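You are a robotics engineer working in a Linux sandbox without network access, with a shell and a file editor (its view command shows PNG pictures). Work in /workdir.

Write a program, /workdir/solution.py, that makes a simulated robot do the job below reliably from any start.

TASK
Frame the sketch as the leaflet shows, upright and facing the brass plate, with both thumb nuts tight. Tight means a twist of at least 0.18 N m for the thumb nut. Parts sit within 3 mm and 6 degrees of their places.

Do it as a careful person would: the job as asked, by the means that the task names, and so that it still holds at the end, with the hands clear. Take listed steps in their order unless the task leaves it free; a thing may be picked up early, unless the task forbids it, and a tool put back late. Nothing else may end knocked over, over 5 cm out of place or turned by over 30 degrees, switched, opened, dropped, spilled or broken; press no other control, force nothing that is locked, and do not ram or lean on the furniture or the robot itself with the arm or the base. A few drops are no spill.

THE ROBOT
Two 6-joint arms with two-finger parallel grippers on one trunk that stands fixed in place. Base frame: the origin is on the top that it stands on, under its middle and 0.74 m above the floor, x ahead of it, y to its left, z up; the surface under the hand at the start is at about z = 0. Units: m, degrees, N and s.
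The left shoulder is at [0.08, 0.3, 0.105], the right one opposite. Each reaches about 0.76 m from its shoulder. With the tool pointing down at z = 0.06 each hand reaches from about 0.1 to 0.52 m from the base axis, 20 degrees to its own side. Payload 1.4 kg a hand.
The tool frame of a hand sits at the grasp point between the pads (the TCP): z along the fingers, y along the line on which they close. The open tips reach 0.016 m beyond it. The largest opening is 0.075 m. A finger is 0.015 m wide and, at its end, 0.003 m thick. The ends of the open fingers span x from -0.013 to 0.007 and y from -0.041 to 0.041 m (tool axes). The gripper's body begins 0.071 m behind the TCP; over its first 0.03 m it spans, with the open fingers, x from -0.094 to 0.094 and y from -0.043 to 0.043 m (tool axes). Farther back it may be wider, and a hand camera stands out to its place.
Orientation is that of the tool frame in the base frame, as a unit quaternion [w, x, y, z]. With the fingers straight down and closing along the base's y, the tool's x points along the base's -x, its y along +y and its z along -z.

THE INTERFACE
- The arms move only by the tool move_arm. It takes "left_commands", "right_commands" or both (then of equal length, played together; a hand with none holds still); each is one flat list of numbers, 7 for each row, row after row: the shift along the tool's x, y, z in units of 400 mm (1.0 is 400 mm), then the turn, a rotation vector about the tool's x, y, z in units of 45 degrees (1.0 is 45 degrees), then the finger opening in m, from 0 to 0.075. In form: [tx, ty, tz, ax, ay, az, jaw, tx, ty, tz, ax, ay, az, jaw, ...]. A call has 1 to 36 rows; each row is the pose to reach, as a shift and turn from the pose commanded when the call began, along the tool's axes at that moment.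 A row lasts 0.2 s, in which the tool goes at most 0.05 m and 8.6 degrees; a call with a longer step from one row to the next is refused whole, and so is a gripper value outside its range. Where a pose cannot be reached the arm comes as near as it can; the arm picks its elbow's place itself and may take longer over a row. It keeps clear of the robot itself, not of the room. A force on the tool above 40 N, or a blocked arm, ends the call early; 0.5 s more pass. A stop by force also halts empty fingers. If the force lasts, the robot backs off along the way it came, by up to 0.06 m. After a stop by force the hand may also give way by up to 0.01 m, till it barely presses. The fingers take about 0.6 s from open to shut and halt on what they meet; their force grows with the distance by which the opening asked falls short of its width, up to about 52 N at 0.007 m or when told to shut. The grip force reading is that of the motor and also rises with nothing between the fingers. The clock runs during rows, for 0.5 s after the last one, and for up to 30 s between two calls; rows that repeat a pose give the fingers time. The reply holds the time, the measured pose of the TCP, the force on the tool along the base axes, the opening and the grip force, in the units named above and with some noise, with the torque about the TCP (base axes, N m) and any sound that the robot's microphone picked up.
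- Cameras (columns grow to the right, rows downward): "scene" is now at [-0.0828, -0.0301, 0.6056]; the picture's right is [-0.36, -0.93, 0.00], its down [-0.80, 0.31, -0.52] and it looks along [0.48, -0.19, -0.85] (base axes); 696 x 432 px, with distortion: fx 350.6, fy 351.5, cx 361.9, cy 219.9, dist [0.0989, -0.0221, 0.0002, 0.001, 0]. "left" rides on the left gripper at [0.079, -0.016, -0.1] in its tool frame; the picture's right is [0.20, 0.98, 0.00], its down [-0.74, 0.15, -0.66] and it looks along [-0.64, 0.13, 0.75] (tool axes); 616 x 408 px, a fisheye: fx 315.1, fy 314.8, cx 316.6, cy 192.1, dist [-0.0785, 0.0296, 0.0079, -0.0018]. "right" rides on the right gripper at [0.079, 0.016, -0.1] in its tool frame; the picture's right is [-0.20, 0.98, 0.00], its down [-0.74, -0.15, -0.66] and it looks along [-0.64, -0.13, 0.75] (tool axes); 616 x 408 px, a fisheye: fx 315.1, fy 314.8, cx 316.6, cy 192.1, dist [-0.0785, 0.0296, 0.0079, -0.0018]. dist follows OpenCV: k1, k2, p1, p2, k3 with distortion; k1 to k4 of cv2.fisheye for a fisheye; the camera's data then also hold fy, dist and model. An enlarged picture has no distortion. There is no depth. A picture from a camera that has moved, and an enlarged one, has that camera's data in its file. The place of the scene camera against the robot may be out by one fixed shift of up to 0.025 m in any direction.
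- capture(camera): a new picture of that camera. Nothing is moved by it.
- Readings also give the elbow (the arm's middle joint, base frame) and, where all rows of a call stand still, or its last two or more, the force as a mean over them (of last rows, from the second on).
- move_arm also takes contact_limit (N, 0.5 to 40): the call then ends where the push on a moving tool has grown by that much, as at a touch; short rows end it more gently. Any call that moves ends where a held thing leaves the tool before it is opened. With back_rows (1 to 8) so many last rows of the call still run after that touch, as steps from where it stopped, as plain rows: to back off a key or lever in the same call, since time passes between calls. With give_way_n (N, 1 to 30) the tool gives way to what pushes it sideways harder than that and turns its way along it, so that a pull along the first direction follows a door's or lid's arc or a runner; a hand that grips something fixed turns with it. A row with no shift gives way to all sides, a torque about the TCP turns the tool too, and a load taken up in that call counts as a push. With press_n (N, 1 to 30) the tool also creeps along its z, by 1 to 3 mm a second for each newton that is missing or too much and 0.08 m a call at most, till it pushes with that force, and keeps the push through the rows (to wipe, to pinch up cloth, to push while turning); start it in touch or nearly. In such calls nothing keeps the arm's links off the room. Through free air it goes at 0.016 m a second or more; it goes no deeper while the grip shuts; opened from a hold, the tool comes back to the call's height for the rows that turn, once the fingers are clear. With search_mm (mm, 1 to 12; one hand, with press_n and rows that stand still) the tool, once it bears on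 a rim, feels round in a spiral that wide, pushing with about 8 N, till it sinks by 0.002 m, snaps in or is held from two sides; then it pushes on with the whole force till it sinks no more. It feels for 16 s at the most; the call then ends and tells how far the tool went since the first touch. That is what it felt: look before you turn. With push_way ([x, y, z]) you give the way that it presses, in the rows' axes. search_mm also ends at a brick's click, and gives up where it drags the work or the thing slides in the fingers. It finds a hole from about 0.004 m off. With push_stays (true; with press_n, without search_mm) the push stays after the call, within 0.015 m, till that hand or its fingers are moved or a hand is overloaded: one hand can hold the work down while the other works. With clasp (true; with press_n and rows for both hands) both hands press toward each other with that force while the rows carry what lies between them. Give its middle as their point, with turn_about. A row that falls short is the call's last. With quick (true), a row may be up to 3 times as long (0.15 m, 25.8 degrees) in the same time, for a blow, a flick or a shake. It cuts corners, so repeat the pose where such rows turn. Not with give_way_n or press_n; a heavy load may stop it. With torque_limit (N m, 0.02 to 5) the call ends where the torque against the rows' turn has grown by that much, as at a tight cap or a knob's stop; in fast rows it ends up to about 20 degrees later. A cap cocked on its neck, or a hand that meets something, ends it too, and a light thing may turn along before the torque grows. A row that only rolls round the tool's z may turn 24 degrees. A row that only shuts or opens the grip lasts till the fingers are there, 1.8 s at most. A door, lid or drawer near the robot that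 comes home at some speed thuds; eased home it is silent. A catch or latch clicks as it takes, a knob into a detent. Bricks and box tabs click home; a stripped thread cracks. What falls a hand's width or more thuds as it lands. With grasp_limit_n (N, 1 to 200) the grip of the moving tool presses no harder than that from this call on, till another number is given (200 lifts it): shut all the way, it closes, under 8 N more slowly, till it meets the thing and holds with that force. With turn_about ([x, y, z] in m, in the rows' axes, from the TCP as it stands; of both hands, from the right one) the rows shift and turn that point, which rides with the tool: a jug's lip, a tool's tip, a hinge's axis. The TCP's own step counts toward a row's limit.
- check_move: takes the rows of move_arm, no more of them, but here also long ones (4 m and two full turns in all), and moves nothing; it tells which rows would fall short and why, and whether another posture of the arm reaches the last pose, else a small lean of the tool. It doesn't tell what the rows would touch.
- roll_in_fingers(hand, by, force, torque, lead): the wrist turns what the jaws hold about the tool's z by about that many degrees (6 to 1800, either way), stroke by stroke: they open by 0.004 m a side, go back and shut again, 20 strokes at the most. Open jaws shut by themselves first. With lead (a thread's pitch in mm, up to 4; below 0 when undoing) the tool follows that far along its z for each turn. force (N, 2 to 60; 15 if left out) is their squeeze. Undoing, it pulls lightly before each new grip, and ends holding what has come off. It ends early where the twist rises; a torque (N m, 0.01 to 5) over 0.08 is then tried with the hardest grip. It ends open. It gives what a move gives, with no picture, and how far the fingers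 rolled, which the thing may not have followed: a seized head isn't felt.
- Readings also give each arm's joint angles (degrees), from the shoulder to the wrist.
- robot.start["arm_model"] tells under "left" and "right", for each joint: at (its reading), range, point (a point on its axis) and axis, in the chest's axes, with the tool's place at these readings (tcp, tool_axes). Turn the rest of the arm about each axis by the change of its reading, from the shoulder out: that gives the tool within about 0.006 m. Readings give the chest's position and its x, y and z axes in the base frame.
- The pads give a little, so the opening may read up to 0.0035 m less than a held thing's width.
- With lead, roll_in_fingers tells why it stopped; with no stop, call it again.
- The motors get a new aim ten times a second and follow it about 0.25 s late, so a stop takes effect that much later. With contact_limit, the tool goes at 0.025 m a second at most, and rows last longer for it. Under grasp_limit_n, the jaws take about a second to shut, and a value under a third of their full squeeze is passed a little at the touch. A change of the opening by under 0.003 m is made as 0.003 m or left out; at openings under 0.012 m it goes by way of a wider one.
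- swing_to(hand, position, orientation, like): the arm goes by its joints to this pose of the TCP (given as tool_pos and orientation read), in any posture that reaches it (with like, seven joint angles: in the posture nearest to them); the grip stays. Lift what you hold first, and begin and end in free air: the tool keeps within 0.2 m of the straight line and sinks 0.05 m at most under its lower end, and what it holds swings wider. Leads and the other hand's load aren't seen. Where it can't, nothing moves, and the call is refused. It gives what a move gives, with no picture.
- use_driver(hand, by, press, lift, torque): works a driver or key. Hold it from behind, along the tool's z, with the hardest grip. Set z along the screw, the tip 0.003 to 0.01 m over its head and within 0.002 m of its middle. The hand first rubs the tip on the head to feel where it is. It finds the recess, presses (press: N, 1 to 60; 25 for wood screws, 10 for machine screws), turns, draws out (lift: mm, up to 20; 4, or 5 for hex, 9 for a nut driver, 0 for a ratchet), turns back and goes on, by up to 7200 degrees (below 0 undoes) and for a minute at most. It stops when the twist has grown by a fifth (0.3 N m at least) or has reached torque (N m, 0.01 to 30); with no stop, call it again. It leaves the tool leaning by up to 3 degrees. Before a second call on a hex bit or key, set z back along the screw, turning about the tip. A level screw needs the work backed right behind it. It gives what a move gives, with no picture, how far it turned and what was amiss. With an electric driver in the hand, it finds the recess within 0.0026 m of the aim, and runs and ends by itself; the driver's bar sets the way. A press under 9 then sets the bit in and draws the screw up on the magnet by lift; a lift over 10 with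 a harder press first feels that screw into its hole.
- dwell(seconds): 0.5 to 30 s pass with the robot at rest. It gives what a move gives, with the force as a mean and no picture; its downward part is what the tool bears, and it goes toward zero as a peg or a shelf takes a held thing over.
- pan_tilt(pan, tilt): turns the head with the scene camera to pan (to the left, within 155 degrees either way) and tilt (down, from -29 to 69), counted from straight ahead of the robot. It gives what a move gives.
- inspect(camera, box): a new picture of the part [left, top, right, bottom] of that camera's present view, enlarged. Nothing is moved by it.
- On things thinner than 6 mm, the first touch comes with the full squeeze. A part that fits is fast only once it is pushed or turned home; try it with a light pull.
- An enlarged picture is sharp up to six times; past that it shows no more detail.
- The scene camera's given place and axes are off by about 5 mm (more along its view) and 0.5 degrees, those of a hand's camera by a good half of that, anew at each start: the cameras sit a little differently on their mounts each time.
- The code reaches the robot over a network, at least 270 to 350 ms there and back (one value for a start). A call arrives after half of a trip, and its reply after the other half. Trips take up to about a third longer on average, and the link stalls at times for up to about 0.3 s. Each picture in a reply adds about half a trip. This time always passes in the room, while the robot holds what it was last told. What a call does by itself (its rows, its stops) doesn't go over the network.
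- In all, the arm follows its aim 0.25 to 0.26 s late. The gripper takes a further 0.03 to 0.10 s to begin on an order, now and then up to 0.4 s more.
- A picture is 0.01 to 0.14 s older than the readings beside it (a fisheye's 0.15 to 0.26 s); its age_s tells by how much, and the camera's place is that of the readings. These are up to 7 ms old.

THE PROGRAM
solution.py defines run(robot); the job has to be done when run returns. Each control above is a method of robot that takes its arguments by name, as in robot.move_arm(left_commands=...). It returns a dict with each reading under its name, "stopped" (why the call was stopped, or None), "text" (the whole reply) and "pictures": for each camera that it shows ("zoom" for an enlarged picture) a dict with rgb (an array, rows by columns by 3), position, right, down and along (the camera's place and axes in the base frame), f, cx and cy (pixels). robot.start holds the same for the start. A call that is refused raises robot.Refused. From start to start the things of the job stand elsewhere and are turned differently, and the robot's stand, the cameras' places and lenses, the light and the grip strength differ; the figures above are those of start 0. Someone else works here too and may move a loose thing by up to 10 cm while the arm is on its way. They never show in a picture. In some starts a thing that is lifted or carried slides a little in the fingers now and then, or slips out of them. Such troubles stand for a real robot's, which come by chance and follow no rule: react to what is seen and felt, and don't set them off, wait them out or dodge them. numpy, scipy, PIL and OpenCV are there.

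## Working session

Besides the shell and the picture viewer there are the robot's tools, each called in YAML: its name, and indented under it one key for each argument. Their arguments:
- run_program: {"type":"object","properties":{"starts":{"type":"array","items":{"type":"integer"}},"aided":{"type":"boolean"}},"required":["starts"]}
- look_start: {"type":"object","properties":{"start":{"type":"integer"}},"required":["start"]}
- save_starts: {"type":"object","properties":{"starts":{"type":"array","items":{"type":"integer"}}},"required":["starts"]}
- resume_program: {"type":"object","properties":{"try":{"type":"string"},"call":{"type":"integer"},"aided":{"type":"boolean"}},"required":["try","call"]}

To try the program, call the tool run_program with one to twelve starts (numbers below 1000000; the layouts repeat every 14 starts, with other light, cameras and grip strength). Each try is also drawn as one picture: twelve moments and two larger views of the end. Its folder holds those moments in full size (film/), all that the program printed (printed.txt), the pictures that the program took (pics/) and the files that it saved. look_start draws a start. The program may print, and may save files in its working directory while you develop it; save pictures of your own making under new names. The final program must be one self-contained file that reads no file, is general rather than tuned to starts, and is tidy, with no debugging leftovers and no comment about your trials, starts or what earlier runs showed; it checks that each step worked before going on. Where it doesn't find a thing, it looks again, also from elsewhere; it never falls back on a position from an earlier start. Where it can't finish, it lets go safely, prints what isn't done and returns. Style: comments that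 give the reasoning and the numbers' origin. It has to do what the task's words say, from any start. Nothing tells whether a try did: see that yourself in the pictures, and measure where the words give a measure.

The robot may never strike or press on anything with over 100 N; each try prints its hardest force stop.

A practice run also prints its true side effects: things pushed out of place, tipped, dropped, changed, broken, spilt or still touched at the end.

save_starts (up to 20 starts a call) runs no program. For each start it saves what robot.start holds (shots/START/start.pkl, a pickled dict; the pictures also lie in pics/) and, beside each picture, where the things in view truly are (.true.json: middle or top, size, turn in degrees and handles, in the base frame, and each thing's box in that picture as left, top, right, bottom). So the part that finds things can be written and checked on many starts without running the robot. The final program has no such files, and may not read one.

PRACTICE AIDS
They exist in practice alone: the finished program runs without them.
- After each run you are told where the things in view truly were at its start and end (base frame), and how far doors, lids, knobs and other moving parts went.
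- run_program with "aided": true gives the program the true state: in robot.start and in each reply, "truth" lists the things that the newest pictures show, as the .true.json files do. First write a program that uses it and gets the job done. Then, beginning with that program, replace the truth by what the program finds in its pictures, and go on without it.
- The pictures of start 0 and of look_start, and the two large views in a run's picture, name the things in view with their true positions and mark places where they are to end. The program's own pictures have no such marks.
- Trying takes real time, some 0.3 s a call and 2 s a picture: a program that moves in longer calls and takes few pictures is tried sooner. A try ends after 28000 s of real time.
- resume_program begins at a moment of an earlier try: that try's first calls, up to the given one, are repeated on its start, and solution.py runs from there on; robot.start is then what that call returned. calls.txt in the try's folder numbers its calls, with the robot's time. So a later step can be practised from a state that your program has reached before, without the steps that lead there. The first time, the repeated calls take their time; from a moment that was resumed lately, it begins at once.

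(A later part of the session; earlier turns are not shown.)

```bash
cd /workdir && wc -l src/*.py && cat src/00_head.py src/10_geometry.py src/20_shapes.py src/30_belief.py
```

```text
    11 src/00_head.py
   151 src/10_geometry.py
   187 src/20_shapes.py
   171 src/30_belief.py
   270 src/40_pictures.py
   221 src/50_arm.py
   218 src/60_scene.py
   280 src/70_plans.py
   317 src/80_handling.py
   306 src/90_job.py
  2132 total
"""Assembles the standing frame."""

import functools
import itertools
from dataclasses import dataclass

import cv2
import numpy as np
from scipy.ndimage import gaussian_filter1d
from scipy.spatial.distance import cdist
from scipy.spatial.transform import Rotation
# ---------------------------------------------------------------- poses
# Metres and radians throughout. A pose is a 4x4 matrix; most helpers take stacks of them.

MM, DEG = 1e-3, np.pi / 180
EX, EY, EZ = np.eye(3)


def pose(R=np.eye(3), p=(0, 0, 0)):
    M = np.eye(4)
    M[:3, :3], M[:3, 3] = R, p
    return M


def shift(x=0.0, y=0.0, z=0.0):
    return pose(p=(x, y, z))


def spin(axis, angle):
    """Turn about x, y or z (axis 0, 1, 2); the angle may be an array."""
    angle = np.asarray(angle, float)
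    M = np.tile(np.eye(4), angle.shape + (1, 1))
    i, j = (axis + 1) % 3, (axis + 2) % 3
    M[..., i, i] = M[..., j, j] = np.cos(angle)
    M[..., j, i] = np.sin(angle)
    M[..., i, j] = -M[..., j, i]
    return M


def inv(M):
    out = np.zeros_like(M)
    out[..., :3, :3] = np.swapaxes(M[..., :3, :3], -1, -2)
    out[..., :3, 3] = -np.einsum("...ji,...j->...i", M[..., :3, :3], M[..., :3, 3])
    out[..., 3, 3] = 1
    return out


def apply(M, points):
    """Points (n, 3) under one pose or under a stack of poses."""
    offset = M[:3, 3] if M.ndim == 2 else M[..., None, :3, 3]
    return np.asarray(points) @ np.swapaxes(M[..., :3, :3], -1, -2) + offset


def step(d):
    """The pose of a small move d = (shift, rotation vector)."""
    return pose(Rotation.from_rotvec(d[3:]).as_matrix(), d[:3])


def unstep(M):
    return np.r_[M[:3, 3], Rotation.from_matrix(M[:3, :3]).as_rotvec()]


def between(A, B, fractions):
    d = unstep(inv(A) @ B)
    return np.array([A @ step(d * f) for f in fractions])


def adjoint(M):
    """Takes small moves in the axes of M to moves in the axes that M is given in."""
    R, out = M[:3, :3], np.zeros((6, 6))
    out[:3, :3] = out[3:, 3:] = R
    out[:3, 3:] = np.cross(M[:3, 3], R.T).T
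    return out


def on_table(x, y, yaw):
    return shift(x, y) @ spin(2, yaw)


def heading(v):
    return np.arctan2(v[..., 1], v[..., 0])


def wrap(angle):
    return (angle + np.pi) % (2 * np.pi) - np.pi


def norm(v):
    return np.linalg.norm(v, axis=-1)


def box_corners(lo, hi):
    return np.array(list(itertools.product(*zip(lo, hi))), float)


# ---------------------------------------------------------------- the arm's geometry
# Link lengths and ranges are those of robot.start["arm_model"], with the joints renamed
# (turn, shoulder, elbow, wrist pitch, wrist yaw, roll) and the left arm's mirrored signs undone.

FOOT = {"left": (0.06, 0.3, 0.105), "right": (0.06, -0.3, 0.105)}
LINKS = [((0, 0, 0), 2), ((0.02, 0, 0), 1), ((0, 0, 0.264), 1),
         ((-0.06, 0, 0.245), 1), ((0, 0, 0.074), 0), ((0, 0, 0), 2)]
TCP = np.array([0.044, 0, 0.1663])
Q_LOW = np.array([-148, -88, 26, -88, -88, -118]) * DEG   # elbow: 12 degrees short of straight
Q_HIGH = np.array([148, 118, 175, 88, 88, 118]) * DEG
DOWN = spin(1, np.pi)                                     # fingers down, the camera toward -x


def link_frames(hand, q):
    """Frames of the six links and of the tool, (..., 7, 4, 4)."""
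    q, M, frames = np.asarray(q), shift(*FOOT[hand]), []
    for i, (offset, axis) in enumerate(LINKS):
        M = M @ shift(*offset) @ spin(axis, q[..., i])
        frames.append(M)
    return np.stack(frames + [M @ shift(*TCP)], -3)


def forward(hand, q):
    return link_frames(hand, q)[..., 6, :, :]


def inverse(hand, M):
    """Joint angles (elbow up) for tool poses; out of reach gives a straight elbow, which is out of range."""
    wrist = M[..., :3, 3] - M[..., :3, :3] @ TCP - FOOT[hand]
    turn = heading(wrist)
    R = spin(2, -turn) @ M
    pitch = np.arctan2(R[..., 0, 2], R[..., 2, 2]) % (2 * np.pi)
    yaw = np.arcsin(np.clip(-R[..., 1, 2], -1, 1))
    roll = np.arctan2(R[..., 1, 0], R[..., 1, 1])
    out = norm(wrist[..., :2]) - 0.02 - 0.074 * np.sin(pitch)
    up = wrist[..., 2] - 0.074 * np.cos(pitch)
    a, b = 0.264, np.hypot(0.245, 0.06)
    bend = np.arccos(np.clip((out ** 2 + up ** 2 - a * a - b * b) / (2 * a * b), -1, 1))
    shoulder = np.arctan2(out, up) - np.arctan2(b * np.sin(bend), a + b * np.cos(bend))
    elbow = bend + np.arctan2(0.06, 0.245)
    return np.stack([turn, shoulder, elbow, pitch - shoulder - elbow, yaw, roll], -1)


def range_left(q):
    """How far the tightest joint is from its end."""
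    return np.minimum(q - Q_LOW, Q_HIGH - q).min(-1)


def joint_axes(frames):
    return np.stack([frames[..., i, :3, axis] for i, (_, axis) in enumerate(LINKS)], -2)


def joint_twists(frames):
    """6x6: how each joint moves what lies beyond it, as a small move about the origin."""
    axes = joint_axes(frames)
    return np.hstack([np.cross(frames[:6, :3, 3], axes), axes]).T


def gravity_load(frames):
    """Rough torque of the arm's own weight on each joint (N m); only its trend matters."""
    places, axes = frames[..., :3, 3], joint_axes(frames)
    load = np.zeros(axes.shape[:-1])
    for link, mass in ((1, 1.4), (2, 1.0), (3, 0.8), (5, 0.9)):
        middle = (places[..., link, :] + places[..., link + 1, :]) / 2
        torque = np.cross(middle[..., None, :] - places[..., :link + 1, :], -9.81 * mass * EZ)
        load[..., :link + 1] += (torque * axes[..., :link + 1, :]).sum(-1)
    return load
# ---------------------------------------------------------------- the parts' shapes
# Sizes in millimetres, measured from close pictures. Each part's origin is the middle of its foot.

class Shape:
    """What a part looks like (its edges, a sample every millimetre) and the boxes that it fills."""

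    def __init__(self, colour):
        self.colour = colour
        self.samples = np.zeros((0, 13))   # point, direction, the two faces' normals, number of the edge
        self.rounds = []                   # upright cylinders, whose outline depends on the view
        self.boxes = []
        self.hull = []                     # fewer boxes, to keep clear of
        self.brass_marks = []              # points that tell its front from its back
        self.rests = [[np.eye(4)]]         # the ways in which it can lie on the table, grouped by outline
        self.twins = [np.eye(4)]           # the turns that leave it as good as it was
        self.turn_symmetry = 2             # how often it looks the same in a full turn

    def add_samples(self, points, directions, one, other):
        columns = np.broadcast_arrays(np.asarray(points) * MM, directions, one, other)
        number = np.full((len(points), 1), len(self.samples))
        self.samples = np.vstack([self.samples, np.hstack([*columns, number])])

    def edge(self, a, b, one, other):
        a, b = np.array(a, float), np.array(b, float)
        n = max(1, round(norm(b - a)))
        self.add_samples(a + np.outer((np.arange(n) + 0.5) / n, b - a), (b - a) / norm(b - a), one, other)

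    def line_loop(self, corners, normal):
        for a, b in zip(corners, corners[1:] + corners[:1]):
            self.edge(a, b, normal, normal)

    def rectangle(self, x0, x1, y0, y1, z, normal=EZ):
        self.line_loop([(x0, y0, z), (x1, y0, z), (x1, y1, z), (x0, y1, z)], normal)

    def circle(self, x, radius, z, normal=EZ, rim=False):
        for quarter in range(4):
            n = int(np.ceil(radius * np.pi / 2))
            angle = (quarter + (np.arange(n) + 0.5) / n) * np.pi / 2
            out = np.c_[np.cos(angle), np.sin(angle), np.zeros(n)]
            self.add_samples((x, 0, z) + radius * out, np.cross(EZ, out), normal, out if rim else normal)

    def prism(self, outline, foot, top):
        """The outline runs anticlockwise. Inside corners lie in the dark and are left out."""
        corners, height = np.c_[outline, np.full(len(outline), foot)], top - foot
        runs = np.roll(corners, -1, 0) - corners
        normals = np.cross(runs / norm(runs)[:, None], EZ)
        for i, (a, run) in enumerate(zip(corners, runs)):
            self.edge(a, a + run, normals[i], -EZ)
            self.edge(a + height * EZ, a + run + height * EZ, normals[i], EZ)
            if np.cross(normals[i - 1], normals[i])[2] > 0:
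                self.edge(a, a + height * EZ, normals[i - 1], normals[i])

    def fill(self, lo, hi):
        self.boxes.append(np.array([lo, hi], float) * MM)

    def block(self, length, width, height, bevel=0.0):
        x, y = length / 2, width / 2
        self.prism([(-x, -y), (x, -y), (x, y), (-x, y)], bevel, height)
        self.set_size(length, width, height)

    def set_size(self, *size):
        self.size = np.array(size) * MM
        self.hull.append(np.array([self.size * (-0.5, -0.5, 0), self.size * (0.5, 0.5, 1)]))

    @property
    def middle(self):
        return self.size * EZ / 2

    def corners(self):
        return box_corners(*self.hull[0])

    def skin(self):
        """Points on the hull, at most 15 mm apart."""
        points = []
        for lo, hi in self.hull:
            steps = [np.linspace(a, b, int((b - a) / (15 * MM)) + 2) for a, b in zip(lo, hi)]
            grid = np.array(list(itertools.product(*steps)))
            points.append(grid[((grid == lo) | (grid == hi)).any(1)])
        return np.vstack(points)

    def edges_from(self, eye):
        """The samples on edges that face the eye, which is given in the part's axes."""
        towards = eye - self.samples[:, :3]
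        facing = np.maximum((towards * self.samples[:, 6:9]).sum(1), (towards * self.samples[:, 9:12]).sum(1))
        found = [self.samples[facing > 0]]
        for x, radius, z0, z1 in self.rounds:
            away = eye[:2] - (x * MM, 0)
            for side in (-1, 1):
                angle = heading(away) + side * np.arccos(min(1, radius * MM / norm(away)))
                outline = np.zeros((round(z1 - z0), 13))
                outline[:, :2] = np.array([x + radius * np.cos(angle), radius * np.sin(angle)]) * MM
                outline[:, 2] = (z0 + 0.5 + np.arange(len(outline))) * MM
                outline[:, 5], outline[:, 12] = 1, -len(found)
                found.append(outline)
        return np.vstack(found)


ROD_X, ROD_TOP = 79 * MM, 145 * MM
BASE_TOP, POCKET_FLOOR, SIDE_TOP = 20 * MM, 16 * MM, 118 * MM
HOLE_X = 3 * MM            # a side's hole lies this far behind its middle
GROOVE_PITCH = 11.2 * MM
SLOT_PITCH, SLOT_FLOOR = 40 * MM, 5 * MM


def base_shape():
    """The brass plate marks the front, which is toward -y."""
    shape = Shape("slate")
    shape.block(210, 80, 20, bevel=1.8)
    shape.fill((-105, -40, 1.8), (105, 40, 20))
    shape.rectangle(-35, 35, -37, -25, 20.6)
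    shape.brass_marks = np.array([(x, -31, 20) for x in range(-30, 31, 5)]) * MM
    shape.turn_symmetry = 1
    for side in (-1, 1):
        shape.rectangle(side * 63, side * 89, -19, 19, 20.1)
        shape.rounds.append((side * 79, 2.7, 24, 127))
        shape.circle(side * 79, 1.9, 145.5)
        shape.fill((side * 79 - 2.1, -2.1, 20), (side * 79 + 2.1, 2.1, 144.5))
        shape.hull.append(np.array([(side * 79 - 3, -3, 0), (side * 79 + 3, 3, 146)]) * MM)
    return shape


def side_shape():
    """The three grooves are on the face toward -x."""
    shape = Shape("wood")
    outline = [(12, -18), (12, 18), (-12, 18)]
    for y in (11.2, 0, -11.2):
        outline += [(-12, y + 2.25), (-5, y + 2.25), (-5, y - 2.25), (-12, y - 2.25)]
    shape.prism(outline + [(-12, -18)], 0, 102)
    shape.set_size(24, 36, 102)
    shape.turn_symmetry = 1
    shape.twins.append(shift(z=102 * MM) @ spin(0, np.pi))
    lying = spin(1, 90 * DEG) @ shift(z=-51 * MM)
    shape.rests.append([shift(z=z * MM) @ spin(0, roll * DEG) @ lying for roll, z in ((90, 18), (0, 12), (180, 12))])
    shape.rectangle(-0.65, 6.65, -3.65, 3.65, 102)
    shape.rectangle(-0.65, 6.65, -3.65, 3.65, 0, -EZ)
    shape.fill((-5, -18, 0), (12, 18, 102))
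    for y0, y1 in ((-18, -13.45), (-8.95, -2.25), (2.25, 8.95), (13.45, 18)):
        shape.fill((-12, y0, 0), (-4, y1, 102))
    return shape


def rail_shape():
    shape = Shape("wood")
    shape.block(184, 36, 14)
    shape.fill((-92, -18, 0), (92, 18, 14))
    shape.twins.append(spin(2, np.pi))
    for x in (-79, 79):
        shape.circle(x, 4, 14)
        shape.circle(x, 4, 0, -EZ)
    return shape


def rack_shape():
    shape = Shape("wood")
    shape.block(160, 110, 24)
    shape.fill((-80, -55, 0), (80, 55, 24))
    for y in (-40, 0, 40):
        shape.rectangle(-71.5, 71.5, y - 2.4, y + 2.4, 24)
    return shape


def sheet_shape(colour, window=False):
    shape = Shape(colour)
    shape.block(140, 2.9, 96)
    strips = [(-70, 70, 0, 96)]
    if window:
        strips = [(-70, -50, 0, 96), (50, 70, 0, 96), (-70, 70, 0, 14), (-70, 70, 82, 96)]
        for side in (-1, 1):
            shape.line_loop([(x, side * 1.45, z) for x, z in ((-50, 14), (50, 14), (50, 82), (-50, 82))], side * EY)
    for x0, x1, z0, z1 in strips:
        shape.fill((x0, -1.45, z0), (x1, 1.45, z1))
    return shape


def nut_shape():
    shape = Shape("brass")
    shape.set_size(26, 26, 18)
    shape.turn_symmetry = 360
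    shape.twins = list(spin(2, np.arange(0, 360, 15) * DEG))
    shape.circle(0, 10.95, 18, rim=True)
    shape.circle(0, 12.8, 5, -EZ, rim=True)   # the knurl, which has a narrower collar under it
    shape.circle(0, 9.7, 0, -EZ, rim=True)
    shape.rounds.append((0, 12.8, 5, 16))
    for x, y in ((9, 9), (11.7, 5), (5, 11.7)):
        shape.fill((-x, -y, 5), (x, y, 16))
    return shape
# ---------------------------------------------------------------- what is where
# The readings are several degrees and millimetres off, and the parts fit within one millimetre.
# So one Kalman filter holds the errors of arms and cameras together with the parts' poses.
# Everything that has a pose is a node: locate() gives that pose and how it moves with the state.

def spread(shift_mm, turn_deg):
    """Six standard deviations for a pose."""
    return np.r_[np.broadcast_to(shift_mm, 3) * MM, np.broadcast_to(turn_deg, 3) * DEG]


class Belief:
    def __init__(self):
        self.x, self.P = np.zeros(0), np.zeros((0, 0))

    def add(self, sigmas):
        block = slice(len(self.x), len(self.x) + len(sigmas))
        self.x, self.P = np.pad(self.x, (0, len(sigmas))), np.pad(self.P, (0, len(sigmas)))
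        self.loosen(block, sigmas)
        return block

    def loosen(self, block, sigmas):
        self.P[block, block] += np.diag(np.square(sigmas))

    def fade(self, block, keep, sigmas):
        """Keeps that share of what is known of the block and draws the rest anew."""
        keep = np.broadcast_to(keep, len(sigmas))
        self.x[block] *= keep
        self.P[block] *= keep[:, None]
        self.P[:, block] *= keep
        self.loosen(block, sigmas * np.sqrt(1 - keep ** 2))

    def update(self, node, viewer, misfit):
        """misfit(pose of node as viewer sees it) gives residuals of unit spread and their slopes."""
        prior = self.x.copy()
        for _ in range(3):
            M, H = relation(node, viewer)
            residuals, slopes = misfit(M)
            weight = slopes.T @ slopes
            gain = self.P @ H.T @ np.linalg.inv(np.eye(6) + weight @ H @ self.P @ H.T)
            self.x = prior + gain @ (weight @ H @ (self.x - prior) - slopes.T @ residuals)
        self.P -= gain @ weight @ H @ self.P
        self.P = (self.P + self.P.T) / 2


def relation(node, viewer):
    """The node's pose in the viewer's axes, and how the state moves it along its own axes."""
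    (M, J), (V, K) = node.locate(), viewer.locate()
    return inv(V) @ M, adjoint(inv(M)) @ (J - K)


class Node:
    """Something that rides on a parent node. The table is the node without a parent."""

    def __init__(self, belief, parent=None, local=np.eye(4), sigmas=np.zeros(6)):
        self.belief, self.parent, self.local = belief, parent, local
        self.block = belief.add(sigmas)

    def locate(self):
        if self.parent is None:
            return np.eye(4), np.zeros((6, len(self.belief.x)))
        M, J = self.parent.locate()
        M = M @ self.local @ step(self.belief.x[self.block])
        J[:, self.block] += adjoint(M)
        return M, J

    @property
    def pose(self):
        return self.locate()[0]

    def seen_from(self, viewer):
        return inv(viewer.pose) @ self.pose

    def doubt(self, viewer):
        """Covariance of the pose relative to the viewer, along the node's own axes."""
        H = relation(self, viewer)[1]
        return H @ self.belief.P @ H.T

    def put(self, parent, local, sigmas=np.zeros(6)):
        """Starts anew from a guess."""
        self.parent, self.local = parent, local
        self.belief.fade(self.block, 0.0, sigmas)

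    def hand_to(self, parent, twin=np.eye(4)):
        """Rides on that parent from now on, without moving. A twin gives a symmetric part other axes."""
        belief = self.belief
        M, H = relation(self, parent)
        self.parent, self.local, H = parent, M @ twin, adjoint(inv(twin)) @ H
        belief.x[self.block] = 0
        belief.P[self.block] = H @ belief.P
        belief.P[:, self.block] = belief.P @ H.T

    def loosen(self, sigmas, axes=np.eye(4)):
        """It may have moved by that much, along axes that are given in its own."""
        root = adjoint(axes) * sigmas
        self.belief.P[self.block, self.block] += root @ root.T


class Tool(Node):
    """The true tool frame: each joint is off by a constant, by sag under load,
    by a bend that changes slowly with the posture, and by its play."""
    PLAY, BEND = np.full(6, 0.1 * DEG), np.full(6, 0.2 * DEG)

    def __init__(self, belief, hand):
        self.belief, self.hand = belief, hand
        self.q = None
        self.foot = belief.add(spread(12, (1, 1, 0.3)))
        self.offset = belief.add(np.array([1.5, 1.5, 1.5, 3, 3, 3]) * DEG)
        self.sag = belief.add(np.array([0, 0.1, 0.1, 0.3, 0.3, 0.3]) * DEG)   # per N m
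        self.bend, self.play = belief.add(self.BEND), belief.add(self.PLAY)

    def read(self, q):
        if self.q is not None:
            moved = np.abs(q - self.q) / DEG
            self.belief.fade(self.play, np.exp(-moved / 2), self.PLAY)
            self.belief.fade(self.bend, np.exp(-(moved + moved[1:4].mean()) / 80), self.BEND)
        self.q = q

    def unsettle(self):
        self.belief.loosen(self.bend, 2 * self.BEND)

    def error(self, q):
        x = self.belief.x
        return x[self.offset] + x[self.bend] + x[self.play] + x[self.sag] * gravity_load(link_frames(self.hand, q))

    def frames(self, q):
        """The true frames of links and tool at the readings q."""
        return step(self.belief.x[self.foot]) @ link_frames(self.hand, q + self.error(q))

    def readings_for(self, M):
        """The readings at which the tool truly has the poses M."""
        true = inverse(self.hand, inv(step(self.belief.x[self.foot])) @ M)
        return true - self.error(true - self.belief.x[self.offset])

    def locate(self):
        frames = self.frames(self.q)
        twists = joint_twists(frames)
        J = np.zeros((6, len(self.belief.x)))
        J[:, self.foot] = np.eye(6)
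        J[:, self.offset] = J[:, self.bend] = J[:, self.play] = twists
        J[:, self.sag] = twists * gravity_load(frames)
        return frames[6], J


class Part(Node):
    """lift is the fingers' last stretch down to it, and its first way up."""

    def __init__(self, belief, name, shape, grips=(), lift=0.04, mass=0.04):
        super().__init__(belief)
        self.name, self.shape, self.grips, self.lift, self.mass = name, shape, grips, lift, mass
        self.rock = np.eye(4)   # how the closing fingers turn it
        self.turns = 0.0        # of a nut on its rod

    @property
    def found(self):
        return self.parent is not None and (not isinstance(self.parent, Part) or self.parent.found)

    @property
    def stance(self):
        """The pose that the closing fingers give it."""
        return self.pose @ self.rock

    def rest(self, M):
        """The pose M, moved over the table's origin."""
        return shift(*-apply(M, self.shape.middle)[:2]) @ M

    def slide(self, mm, degrees):
        """It may have moved that far over the table."""
        self.loosen(spread((mm, mm, 0.1), (0.05, 0.05, degrees)), pose(self.pose[:3, :3].T, self.shape.middle))

    def corners(self):
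        return apply(self.pose, np.vstack([box_corners(*box) for box in self.shape.hull]))
```

```bash
cd /workdir && cat src/40_pictures.py src/60_scene.py
```

```text
# ---------------------------------------------------------------- pictures

def project(lens, P):
    """Pixels of points given in the camera's axes."""
    z = np.maximum(P[..., 2], 1e-3)
    x, y, k = P[..., 0] / z, P[..., 1] / z, lens.get("dist")
    if lens.get("model") == "fisheye":
        r = norm(P[..., :2]) + 1e-12
        angle = np.arctan2(r, P[..., 2])
        a = np.minimum(angle, 1.5) ** 2
        scale = angle * (1 + a * (k[0] + a * (k[1] + a * (k[2] + a * k[3])))) / r
        x, y = P[..., 0] * scale, P[..., 1] * scale
    elif k is not None:
        a = np.minimum(x * x + y * y, 3.0)
        scale = 1 + a * (k[0] + a * (k[1] + a * k[4]))
        x, y = (x * scale + 2 * k[2] * x * y + k[3] * (a + 2 * x * x),
                y * scale + 2 * k[3] * x * y + k[2] * (a + 2 * y * y))
    # Whole pictures count cx and cy from the first pixel's corner, enlarged ones from its middle.
    uv = np.stack([lens["cx"] + lens["f"] * x, lens["cy"] + lens.get("fy", lens["f"]) * y], -1)
    return uv if k is None else uv - 0.5


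def given_pose(data):
    u, _, vt = np.linalg.svd(np.array([data["right"], data["down"], data["along"]]).T)
    return pose(u @ vt, data["position"])


class Lens:
    """A camera's optics and frame size."""

    def __init__(self, data):
        self.data, self.size = data, np.array(data["rgb"].shape[1::-1])

    def pixels(self, M, points):
        return project(self.data, apply(M, points))

    def shows(self, M, points, border=5):
        P = apply(M, points)
        uv = project(self.data, P)
        # The fisheye's corners are black from about 62 degrees off its axis.
        return (uv > border).all(-1) & (uv < self.size - 1 - border).all(-1) & (P[..., 2] > 0.5 * norm(P))

    def slopes(self, M, points):
        """How the pixels move with a small move of the part: (n, 2, 6)."""
        moved = self.pixels(np.array([M @ step(d) for d in 1e-5 * np.eye(6)]), points)
        return np.moveaxis(moved - self.pixels(M, points), 0, -1) / 1e-5


class Picture(Lens):
    """Colours are logarithms, so that neither the light's strength nor its cast matters."""

    def __init__(self, data, camera):
        super().__init__(data)
        self.camera = camera
        self.plain = cv2.GaussianBlur(data["rgb"].astype(np.float32), (0, 0), 0.6)
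        self.log = np.log(self.plain + 8)
        red, green, blue = cv2.split(self.log)
        # Hue counts double, since shadows hardly change it.
        self.channels = cv2.merge([(red + green + blue) / 3, 2 * (red - green), 1.2 * (green - blue)])
        smooth = cv2.GaussianBlur(self.channels, (0, 0), 1.0)
        self.gradient = [cv2.Sobel(smooth, -1, *order) / 8 for order in ((1, 0), (0, 1))]
        self.grain = max(float(np.median(norm(self.gradient[0][::4, ::4]))), 0.002)

    def lookup(self, image, uv):
        u, v = np.moveaxis(np.clip(np.rint(uv), 0, self.size - 1).astype(int), -1, 0)
        return image[..., v, u]

    def colours(self):
        """For each material, how much each pixel looks like it (0 to 1), judged against the bare table."""
        red, green, blue = cv2.split(cv2.GaussianBlur(self.log, (0, 0), 0.6) - self.camera.table_colour)
        redness, yellowness = red - green, green - blue

        def ramp(value, start, end):
            return np.clip((value - start) / (end - start), 0, 1)

        golden = ramp(yellowness - 1.3 * np.maximum(redness, 0.1), 0.1, 0.3)
        return {"brass": golden * ramp(redness, 0.02, 0.08),
                "wood": ramp(redness, 0.07, 0.14) * (1 - golden),
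                "slate": ramp(yellowness, -0.01, -0.05) * ramp(green, -0.1, -0.25) * ramp(abs(redness), 0.12, 0.07)}

    def edge_distances(self):
        """For eight directions of the normal, each pixel's distance to such an edge."""
        gx, gy = self.gradient
        xx, yy, xy = (np.einsum("ijk,ijk->ij", a, b) for a, b in ((gx, gx), (gy, gy), (gx, gy)))
        strength = np.sqrt(np.hypot(xx - yy, 2 * xy))
        direction = np.arctan2(2 * xy, xx - yy) / 2 / np.pi * 8
        edge = (strength > 3.5 * self.grain) & (strength > 0.7 * cv2.dilate(strength, np.ones((3, 3))))
        off = [~(edge & (abs((direction - k + 4) % 8 - 4) < 0.9)) for k in range(8)]
        return np.array([cv2.distanceTransform(mask.astype(np.uint8), cv2.DIST_L2, 3) for mask in off])

    def nearest_edges(self, uv, normals, reach):
        """Offset along each normal to the likeliest edge within reach, and a weight for its strength."""
        offsets, rows = np.arange(-reach - 5, reach + 5.01, 0.5), np.arange(len(uv))

        def slopes(image):
            profile = 0
            for along in (-3, -1.5, 0, 1.5, 3):
                start = uv + along * normals[:, ::-1] * (1, -1)
                line = (start[:, None] + offsets[:, None] * normals[:, None]).astype(np.float32)
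                profile = profile + cv2.remap(image, line, None, cv2.INTER_LINEAR, borderMode=cv2.BORDER_REPLICATE)
            return norm(gaussian_filter1d(profile / 5, 1.6, axis=1, order=1)) * 2

        slope = slopes(self.channels) / self.grain
        peak = (slope >= np.roll(slope, 1, 1)) & (slope > np.roll(slope, -1, 1)) & (abs(offsets) <= reach)
        best = (peak * np.minimum(slope, 8 + slope / 8) * np.exp(-(offsets / reach) ** 2)).argmax(1)
        weight = np.clip((slope[rows, best] - 1.5) / 2.5, 0, 1) * peak[rows, best]
        # The logarithm draws a blurred edge toward its dark side; its true place shows in the plain values.
        slope, best = slopes(self.plain), np.clip(best, 5, len(offsets) - 6)
        for _ in range(3):
            best = best + np.argmax([slope[rows, best + k] for k in (-1, 0, 1)], 0) - 1
        before, here, after = (slope[rows, best + k] for k in (-1, 0, 1))
        between_samples = (before - after) / np.minimum(before - 2 * here + after, -1e-6) / 4
        return offsets[best] + np.clip(between_samples, -0.25, 0.25), weight


def behind_boxes(points, eye, boxes):
    """Whether the line from each point to the eye passes through a box; a box doesn't hide its own edges."""
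    rays = eye - points
    rays[abs(rays) < 1e-9] = 1e-9
    hidden = np.zeros(len(points), bool)
    for lo, hi in boxes:
        a, b = (lo + 0.2 * MM - points) / rays, (hi - 0.2 * MM - points) / rays
        enter, leave = np.minimum(a, b).max(1), np.maximum(a, b).min(1)
        hidden |= (leave > np.maximum(enter, 0)) & (enter < 1)
    return hidden


def behind_balls(points, eye, balls):
    rays, centres = points - eye, balls[:, :3] - eye
    length = norm(rays)[:, None]
    along = np.clip(rays @ centres.T / length, 0, length)
    return ((centres ** 2).sum(1) - 2 * along * (rays @ centres.T / length) + along ** 2 < balls[:, 3] ** 2).any(1)


# ---------------------------------------------------------------- matching a shape to a picture

class Match:
    """Lays a part's edges on a picture. M is the part's pose in the camera's axes;
    hidden(points in the camera's axes) tells what other things cover."""

    def __init__(self, picture, shape, M, hidden):
        self.picture, self.shape, self.M = picture, shape, M
        eye = inv(M)[:3, 3]
        samples = shape.edges_from(eye)
        samples = samples[picture.shows(M, samples[:, :3])]
        per_mm = norm(self.runs(samples))
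        spacing = np.clip(per_mm.sum() / 400, 2.5, 8)
        samples = samples[np.diff(np.cumsum(per_mm) // spacing, prepend=0) > 0]
        covered = behind_boxes(samples[:, :3], eye, shape.boxes) | hidden(apply(M, samples[:, :3]))
        self.samples = samples[~covered]
        self.points = self.samples[:, :3]
        self.lengths = np.maximum(norm(self.runs(self.samples)), spacing)
        # Edges that fall nearly on one line in the picture share one vote.
        uv, normals = picture.pixels(M, self.points), self.normals()
        apart = uv[:, None] - uv
        across = abs(np.einsum("ijk,ik->ij", apart, normals))
        along = np.maximum(1 - norm(apart) / 10, 0) * (across < 2.5) * (abs(normals @ normals.T) > 0.9)
        self.votes = (along * (self.samples[:, 12, None] == self.samples[:, 12])).sum(1) / np.maximum(along.sum(1), 1e-9)

    @staticmethod
    def all_in_view(shape, M):
        points = shape.edges_from(inv(M)[:3, 3])[:, :3]
        return points[~behind_boxes(points, inv(M)[:3, 3], shape.boxes)]

    def runs(self, samples):
        ends = [self.picture.pixels(self.M, samples[:, :3] + k * MM * samples[:, 3:6]) for k in (-0.5, 0.5)]
        return ends[1] - ends[0]

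    def normals(self):
        runs = self.runs(self.samples)
        return runs[:, ::-1] * (-1, 1) / (norm(runs)[:, None] + 1e-9)

    def guesses(self, doubt, hidden, count=4):
        """A few likely poses: random tries within the doubt, narrowed round by round about the best."""
        picture, rng = self.picture, np.random.default_rng(0)
        chosen = np.unique(np.linspace(0, len(self.points) - 1, 160).astype(int))
        inner = self.inner_points(hidden)
        points = np.vstack([self.points[chosen], inner])
        direction = np.rint(heading(self.normals()[chosen]) / np.pi * 8).astype(int) % 8
        root = np.linalg.cholesky(doubt + 1e-12 * np.eye(6))
        slopes = picture.slopes(self.M, points) @ root
        variances, modes = np.linalg.eigh(np.einsum("nij,nik->jk", slopes, slopes) / len(points))
        sizes = np.sqrt(np.maximum(variances, 1e-6))       # pixels moved by one standard deviation
        if sizes.max() < 1:
            return [self.M]
        start, slopes = picture.pixels(self.M, points), (slopes @ modes).reshape(-1, 6)
        tries, tolerance, n = rng.normal(size=(2500, 6)) * 1.4, max(sizes.max() / 3, 1.2), len(chosen)
        while True:
            uv = start + (tries @ slopes.T).reshape(len(tries), -1, 2)
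            inside = ((uv > 0) & (uv < picture.size)).all(-1)
            u, v = np.moveaxis(np.clip(np.rint(uv[:, :n]), 0, picture.size - 1).astype(int), -1, 0)
            near = 1 / (1 + (picture.edge_distances[direction, v, u] / tolerance) ** 2)
            merit = np.average(np.where(inside[:, :n], near, 0.35), 1, self.votes[chosen]) - 0.003 * (tries ** 2).sum(1)
            if len(inner):
                coloured = picture.lookup(picture.colours[self.shape.colour], uv[:, n:])
                merit += 0.7 * np.where(inside[:, n:], coloured, 0.6).mean(1)
            last, best = tolerance < 1.5, []
            order = tries[np.argsort(-merit)[:600]]
            while len(order) and len(best) < (count if last else 25):
                best.append(order[0])
                order = order[norm((order - order[0]) * sizes) > (2.5 if last else 0.8 * tolerance)]
            if last:
                return [self.M @ step(root @ modes @ z) for z in best]
            tolerance /= 1.8
            jitter = rng.normal(size=(50, len(best), 6)) * np.minimum(1.2 * tolerance / sizes, 0.6)
            jitter[0] = 0
            tries = (np.array(best) + jitter).reshape(-1, 6)

    def inner_points(self, hidden):
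        """Points within the part that should show its colour."""
        if self.shape.colour is None:
            return np.zeros((0, 3))
        lo, hi = self.shape.boxes[0]
        points = lo + (hi - lo) * np.random.default_rng(0).uniform(0.05, 0.95, (60, 3))
        return points[self.picture.shows(self.M, points) & ~hidden(apply(self.M, points))]

    def colour_share(self, hidden):
        uv = self.picture.pixels(self.M, self.inner_points(hidden))
        return self.picture.lookup(self.picture.colours[self.shape.colour], uv).mean() if len(uv) > 5 else 1.0

    def marks_seen(self):
        if len(self.shape.brass_marks) == 0:
            return 0.0
        uv = self.picture.pixels(self.M, self.shape.brass_marks)
        return self.picture.lookup(self.picture.colours["brass"], uv).mean()

    def convinces(self, hidden):
        return self.quality + 0.5 * min(self.colour_share(hidden), 0.4) > 0.65 and self.surprise < 45

    def refine(self, expected, doubt):
        """Gauss-Newton on the distances to the nearest edges, with the expected pose as a prior."""
        firmness = np.linalg.inv(doubt + 1e-12 * np.eye(6))
        edge = np.unique(self.samples[:, 12], return_inverse=True)[1]
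        # Bevels and contact shadows put a whole edge off by about 0.15 mm, however many samples it has.
        bias = 0.25 + 0.15 * MM * self.picture.data["f"] / norm(apply(self.M, self.points))
        for reach in (5, 4, 3, 2.5):
            uv, self.normal = self.picture.pixels(self.M, self.points), self.normals()
            offset, strength = self.picture.nearest_edges(uv, self.normal, reach)
            self.target = uv + offset[:, None] * self.normal
            for _ in range(2):
                fits = self.votes ** 2 * strength / (1 + (self.distances(self.M) / (bias + reach / 8)) ** 2) ** 2
                self.weight = np.sqrt(fits / (0.5 + np.bincount(edge, fits)[edge] * bias ** 2 / 2))
                residuals, slopes = self.misfit(self.M)
                pull = firmness @ unstep(inv(expected) @ self.M)
                self.M = self.M @ step(-np.linalg.solve(slopes.T @ slopes + firmness, slopes.T @ residuals + pull))
        moved = unstep(inv(expected) @ self.M)
        self.surprise = moved @ firmness @ moved
        self.fits = strength * np.exp(-0.5 * (self.distances(self.M) / (bias + 0.5)) ** 2)
        self.quality = np.average(self.fits, weights=self.votes)
        self.explained = ((self.fits - 0.4) * self.votes * self.lengths).sum()   # pixels of edge found, less those missed
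        return self

    def distances(self, M):
        return ((self.picture.pixels(M, self.points) - self.target) * self.normal).sum(1)

    def misfit(self, M):
        slopes = np.einsum("ni,nij->nj", self.normal, self.picture.slopes(M, self.points))
        return self.weight * self.distances(M), self.weight[:, None] * slopes


def best_match(picture, shape, M, doubt, hidden):
    """The best fit near the expected pose M, or None if too little of the part is in view."""
    first = Match(picture, shape, M, hidden)
    if len(first.points) < 12:
        return None
    matches = [Match(picture, shape, guess, hidden) for guess in first.guesses(doubt, hidden)]
    matches = [match.refine(M, doubt) for match in matches if len(match.points) >= 12]
    return max(matches, key=lambda match: match.quality - 0.004 * match.surprise, default=None)
# ---------------------------------------------------------------- looking at the table

class Scene:
    """The robot, the parts, and the ways to find and measure them."""

    def __init__(self, robot):
        self.robot = robot
        belief = self.belief = Belief()
        self.table = Node(belief)
        self.arm, self.idle_arm = Arm(robot, belief, "right"), Arm(robot, belief, "left")
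        data = robot.start["pictures"]["scene"]
        self.head = Camera("scene", data, self.table, given_pose(data), spread((12, 12, 16), 0.6))
        self.base = Part(belief, "base", base_shape(), BASE_GRIPS, lift=0.05, mass=0.5)
        self.rack = Part(belief, "rack", rack_shape())
        self.rail = Part(belief, "top rail", rail_shape(), RAIL_GRIPS)
        self.sides = [Part(belief, "side", side_shape(), SIDE_GRIPS, lift=0.045) for _ in range(2)]
        self.nuts = [Part(belief, "thumb nut", nut_shape(), NUT_GRIPS) for _ in range(2)]
        self.sketch = Part(belief, "sketch", sheet_shape(None), sheet_grips(96, 82), lift=0.028)
        self.mount = Part(belief, "mount", sheet_shape(None, window=True), sheet_grips(96), lift=0.028)
        self.pane = Part(belief, "pane", sheet_shape(None), sheet_grips(96), lift=0.028)
        self.sheets = [self.sketch, self.mount, self.pane]
        for sheet in self.sheets:
            # It leans back in its slot by 3 degrees. Rocked forward, it spares the wrist twice that angle.
            sheet.rock = spin(0, 5 * DEG)
        self.loose = [self.base, self.rack, self.rail, *self.sides, *self.nuts]
        self.grip = None                     # on the part in the hand
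        self.target = None                   # the seat that it is on its way to
        self.setbacks = 0                    # in the step at hand
        self.bounds = np.array([0.44, 0.17])   # the x and y up to which the table holds nothing but the parts

    def parts(self):
        return [part for part in self.loose + self.sheets if part.found]

    # -- pictures

    def robot_balls(self):
        balls = [np.c_[arm.balls(arm.q, arm.width)] for arm in (self.arm, self.idle_arm)]
        return np.vstack(balls + [POLE])

    def balls_before(self, camera):
        """The robot's balls in the camera's axes, without those of the camera's own housing."""
        balls = self.robot_balls()
        balls[:, :3] = apply(inv(camera.pose), balls[:, :3])
        return balls[norm(balls[:, :3]) > balls[:, 3] + 0.02]

    def cover(self, camera, part):
        """A test for what the robot and the other parts hide from the camera. The pane hides nothing."""
        balls = self.balls_before(camera) + (0, 0, 0, 1 * MM)
        others = [(camera.seen_from(other), other.shape.boxes) for other in self.parts()
                  if other not in (part, self.pane)]

        def hidden(points):
            covered = behind_balls(points, np.zeros(3), balls)
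            for M, boxes in others:
                covered |= behind_boxes(apply(M, points), M[:3, 3], boxes)
            return covered
        return hidden

    def snap(self, camera):
        picture = Picture(self.robot.capture(camera=camera.name)["pictures"][camera.name], camera)
        if camera.table_colour is None:
            # Most of what lies ahead of the robot is bare table.
            spots = np.mgrid[0.05:0.4:0.01, -0.55:0.15:0.01, 0:1].reshape(3, -1).T
            M = inv(camera.pose)
            spots = spots[picture.shows(M, spots) & ~behind_balls(apply(M, spots), np.zeros(3), self.balls_before(camera))]
            u, v = picture.pixels(M, spots).astype(int).T
            camera.table_colour = np.median(picture.log[v, u], 0)
        return picture

    def zoom(self, camera, points, border=6):
        """An enlarged picture of these points of the room, or None if they aren't in view."""
        if camera.table_colour is None:
            self.snap(camera)
        M, lens = inv(camera.pose), camera.lens
        points = points[lens.shows(M, points, border=0)]
        if len(points) == 0:
            return None
        uv = lens.pixels(M, points)
        middle, half = (uv.min(0) + uv.max(0)) / 2, np.maximum(np.ptp(uv, axis=0) / 2 + border, 30)
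        box = np.r_[np.maximum(middle - half, 0), np.minimum(middle + half, lens.size)]
        return Picture(self.robot.inspect(camera=camera.name, box=box.astype(int).tolist())["pictures"]["zoom"], camera)

    def in_view(self, camera, part):
        """The part's edges that the camera should see, as points of the room, one a millimetre."""
        M = part.seen_from(camera)
        points = part.shape.edges_from(inv(M)[:3, 3])[:, :3]
        points = points[camera.lens.shows(M, points)]
        covered = behind_boxes(points, inv(M)[:3, 3], part.shape.boxes) | self.cover(camera, part)(apply(M, points))
        return apply(part.pose, points[~covered])

    # -- measuring

    def measure(self, picture, part):
        """Takes the part's fit into the belief. True: it is there. False: it isn't. None: can't tell."""
        camera = picture.camera
        hidden, M, doubt = self.cover(camera, part), part.seen_from(camera), part.doubt(camera)
        match = best_match(picture, part.shape, M, doubt, hidden)
        if match is None:
            return None
        if match.quality < 0.7 and len(match.points) > 50:
            # A far better fit a little way off shows that the belief was too sure of itself.
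            wider = best_match(picture, part.shape, M, doubt + np.diag(spread(2, 0.8) ** 2), hidden)
            if wider and wider.quality > max(match.quality + 0.15, 0.7):
                match = wider
                self.arm.tool.unsettle()
                part.slide(1, 0.7)
        if not match.convinces(hidden):
            return False
        # A short piece of edge fits in many places, so it counts only if it fits very well.
        if match.quality > 0.5 + 8 / len(match.points):
            self.belief.update(part, camera, match.misfit)
        return True

    def look(self, camera, part, *others):
        """An enlarged picture of the part, in which the others are measured too."""
        points = self.in_view(camera, part)
        if len(points) < 25:
            return None
        doubt = np.sqrt(np.linalg.eigvalsh(part.doubt(camera)[:3, :3]).max())
        border = 6 + 2.5 * doubt * camera.lens.data["f"] / norm(points - camera.pose[:3, 3]).mean()
        picture = self.zoom(camera, points, border)
        for other in others:
            self.measure(picture, other)
        return self.measure(picture, part)

    # -- finding

    def overview(self, camera):
        """A whole picture, kept with what is needed to search it later. Known parts in it set the camera right."""
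        picture = self.snap(camera)
        for part in (self.base, self.rack, self.rail):
            if part.parent is self.table and len(self.in_view(camera, part)) > 300:
                self.measure(picture, part)
        picture.q, picture.free = self.arm.q, np.ones(picture.size[::-1], np.float32)
        balls = self.balls_before(camera)
        balls = balls[balls[:, 2] > 0.2 * norm(balls[:, :3])]
        for uv, ball in zip(picture.pixels(np.eye(4), balls[:, :3]), balls):
            rim = ball[:3] + 1.1 * ball[3] * np.vstack([np.eye(3), -np.eye(3)])
            radius = np.percentile(norm(picture.pixels(np.eye(4), rim) - uv), 70) + 3
            cv2.circle(picture.free, uv.astype(int).tolist(), int(min(radius, 200)), 0, -1)
        return picture

    def viewpoint(self, picture):
        """Where that picture was taken from, by what is known now."""
        camera = picture.camera
        if camera is self.head:
            return camera.pose
        return self.arm.tool.frames(picture.q)[6] @ camera.seen_from(self.arm.tool)

    def candidates(self, part, pictures):
        """Poses on the table at which the part would cover pixels of its colour in all pictures."""
        cell, views = 4 * MM, []
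        xs, ys = np.arange(-0.1, 0.56, cell), np.arange(-0.66, 0.3, cell)
        # The leaflet's drawings and the other work on the table have the parts' colours too.
        unlikely = np.add.outer(3 * np.maximum(xs - 0.44, 0), 2 * np.maximum(ys - 0.15, 0) + 3 * np.maximum(-0.56 - ys, 0))
        for picture in pictures:
            M, free = inv(self.viewpoint(picture)), picture.free.copy()
            for other in self.parts():
                for lo, hi in other.shape.hull if other is not part else ():
                    corners = apply(other.pose, box_corners(lo - 2 * MM, hi + 2 * MM))
                    if apply(M, corners)[:, 2].min() > 0.02:
                        cv2.fillConvexPoly(free, cv2.convexHull(picture.pixels(M, corners).astype(np.int32)), 0)
            views.append((picture, M, free))
        found = []
        for toppled, rests in enumerate(part.shape.rests):
            length, width, height = np.ptp(apply(rests[0], part.shape.corners()), axis=0)
            seen, coloured = np.zeros((2, len(xs), len(ys)))
            for z in height * np.array([0.15, 0.5, 0.85]):
                grid = np.stack(np.meshgrid(xs, ys, z, indexing="ij"), -1)[:, :, 0]
                for picture, M, free in views:
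                    uv = picture.pixels(M, grid)
                    weight = picture.shows(M, grid) * picture.lookup(free, uv) / 3
                    seen += weight
                    coloured += weight * picture.lookup(picture.colours[part.shape.colour], uv)
            reach = np.arange(-34, 35) * cell
            scores, yaws = [], np.arange(0, 180, 6 if length > 0.05 else 45) * DEG

            def share(area):
                area = area / area.sum()
                return cv2.filter2D(coloured, -1, area) / (cv2.filter2D(seen, -1, area) + 0.5)

            for yaw in yaws:
                along = np.add.outer(reach * np.cos(yaw), reach * np.sin(yaw))
                across = np.add.outer(-reach * np.sin(yaw), reach * np.cos(yaw))
                outside = np.maximum(abs(along) - length / 2, abs(across) - width / 2)
                # Only the rim counts, since sheets may hide the middle; a floor or a door goes on beyond it.
                scores.append(share(abs(outside + 0.007) < 0.007) - 0.6 * share(abs(outside - 0.014) < 0.008))
            score, turn = np.max(scores, 0) - unlikely - 0.1 * toppled, np.argmax(scores, 0)
            for _ in range(4):
                i, j = np.unravel_index(score.argmax(), score.shape)
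                found.append((score[i, j], on_table(xs[i], ys[j], yaws[turn[i, j]]), rests))
                score[np.hypot.outer(xs - xs[i], ys - ys[j]) < max(0.03, 0.4 * length)] = 0
        return [f for f in sorted(found, key=lambda f: -f[0]) if f[0] > 0.15]

    def confirm(self, part, spot, rests, camera):
        """Fits the part to an enlarged picture of a candidate, in each way that it could lie there."""
        shape = part.shape
        small = shape.size[0] < 0.05
        slim = np.ptp(apply(rests[0], shape.corners()), axis=0)[0] < 0.05   # its outline doesn't tell its turn

        def suppose(turn, rest):
            part.put(self.table, spot @ spin(2, turn * DEG) @ rest)
            part.slide(6, 8 if slim else 4)

        suppose(0, rests[0])
        if len(self.in_view(camera, part)) > 0.6 * len(Match.all_in_view(shape, part.seen_from(camera))):
            picture, hidden, tried = self.zoom(camera, part.corners(), 16), self.cover(camera, part), []
            for way in itertools.product(np.arange(0, 360 / shape.turn_symmetry, 20 if slim else 180), rests):
                suppose(*way)
                tried.append((best_match(picture, shape, part.seen_from(camera), part.doubt(camera), hidden), way))
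            match, way = max(tried, key=lambda t: t[0].explained * (1 + t[0].marks_seen()) if t[0] else -np.inf)
            # The leaflet has drawings that fit a small part's edges, but not its colour all over.
            if match and match.quality > 0.6 and match.convinces(hidden) and match.colour_share(hidden) > 0.8 * small:
                suppose(*way)
                self.belief.update(part, camera, match.misfit)
                return True
        part.parent = None
        return False
```

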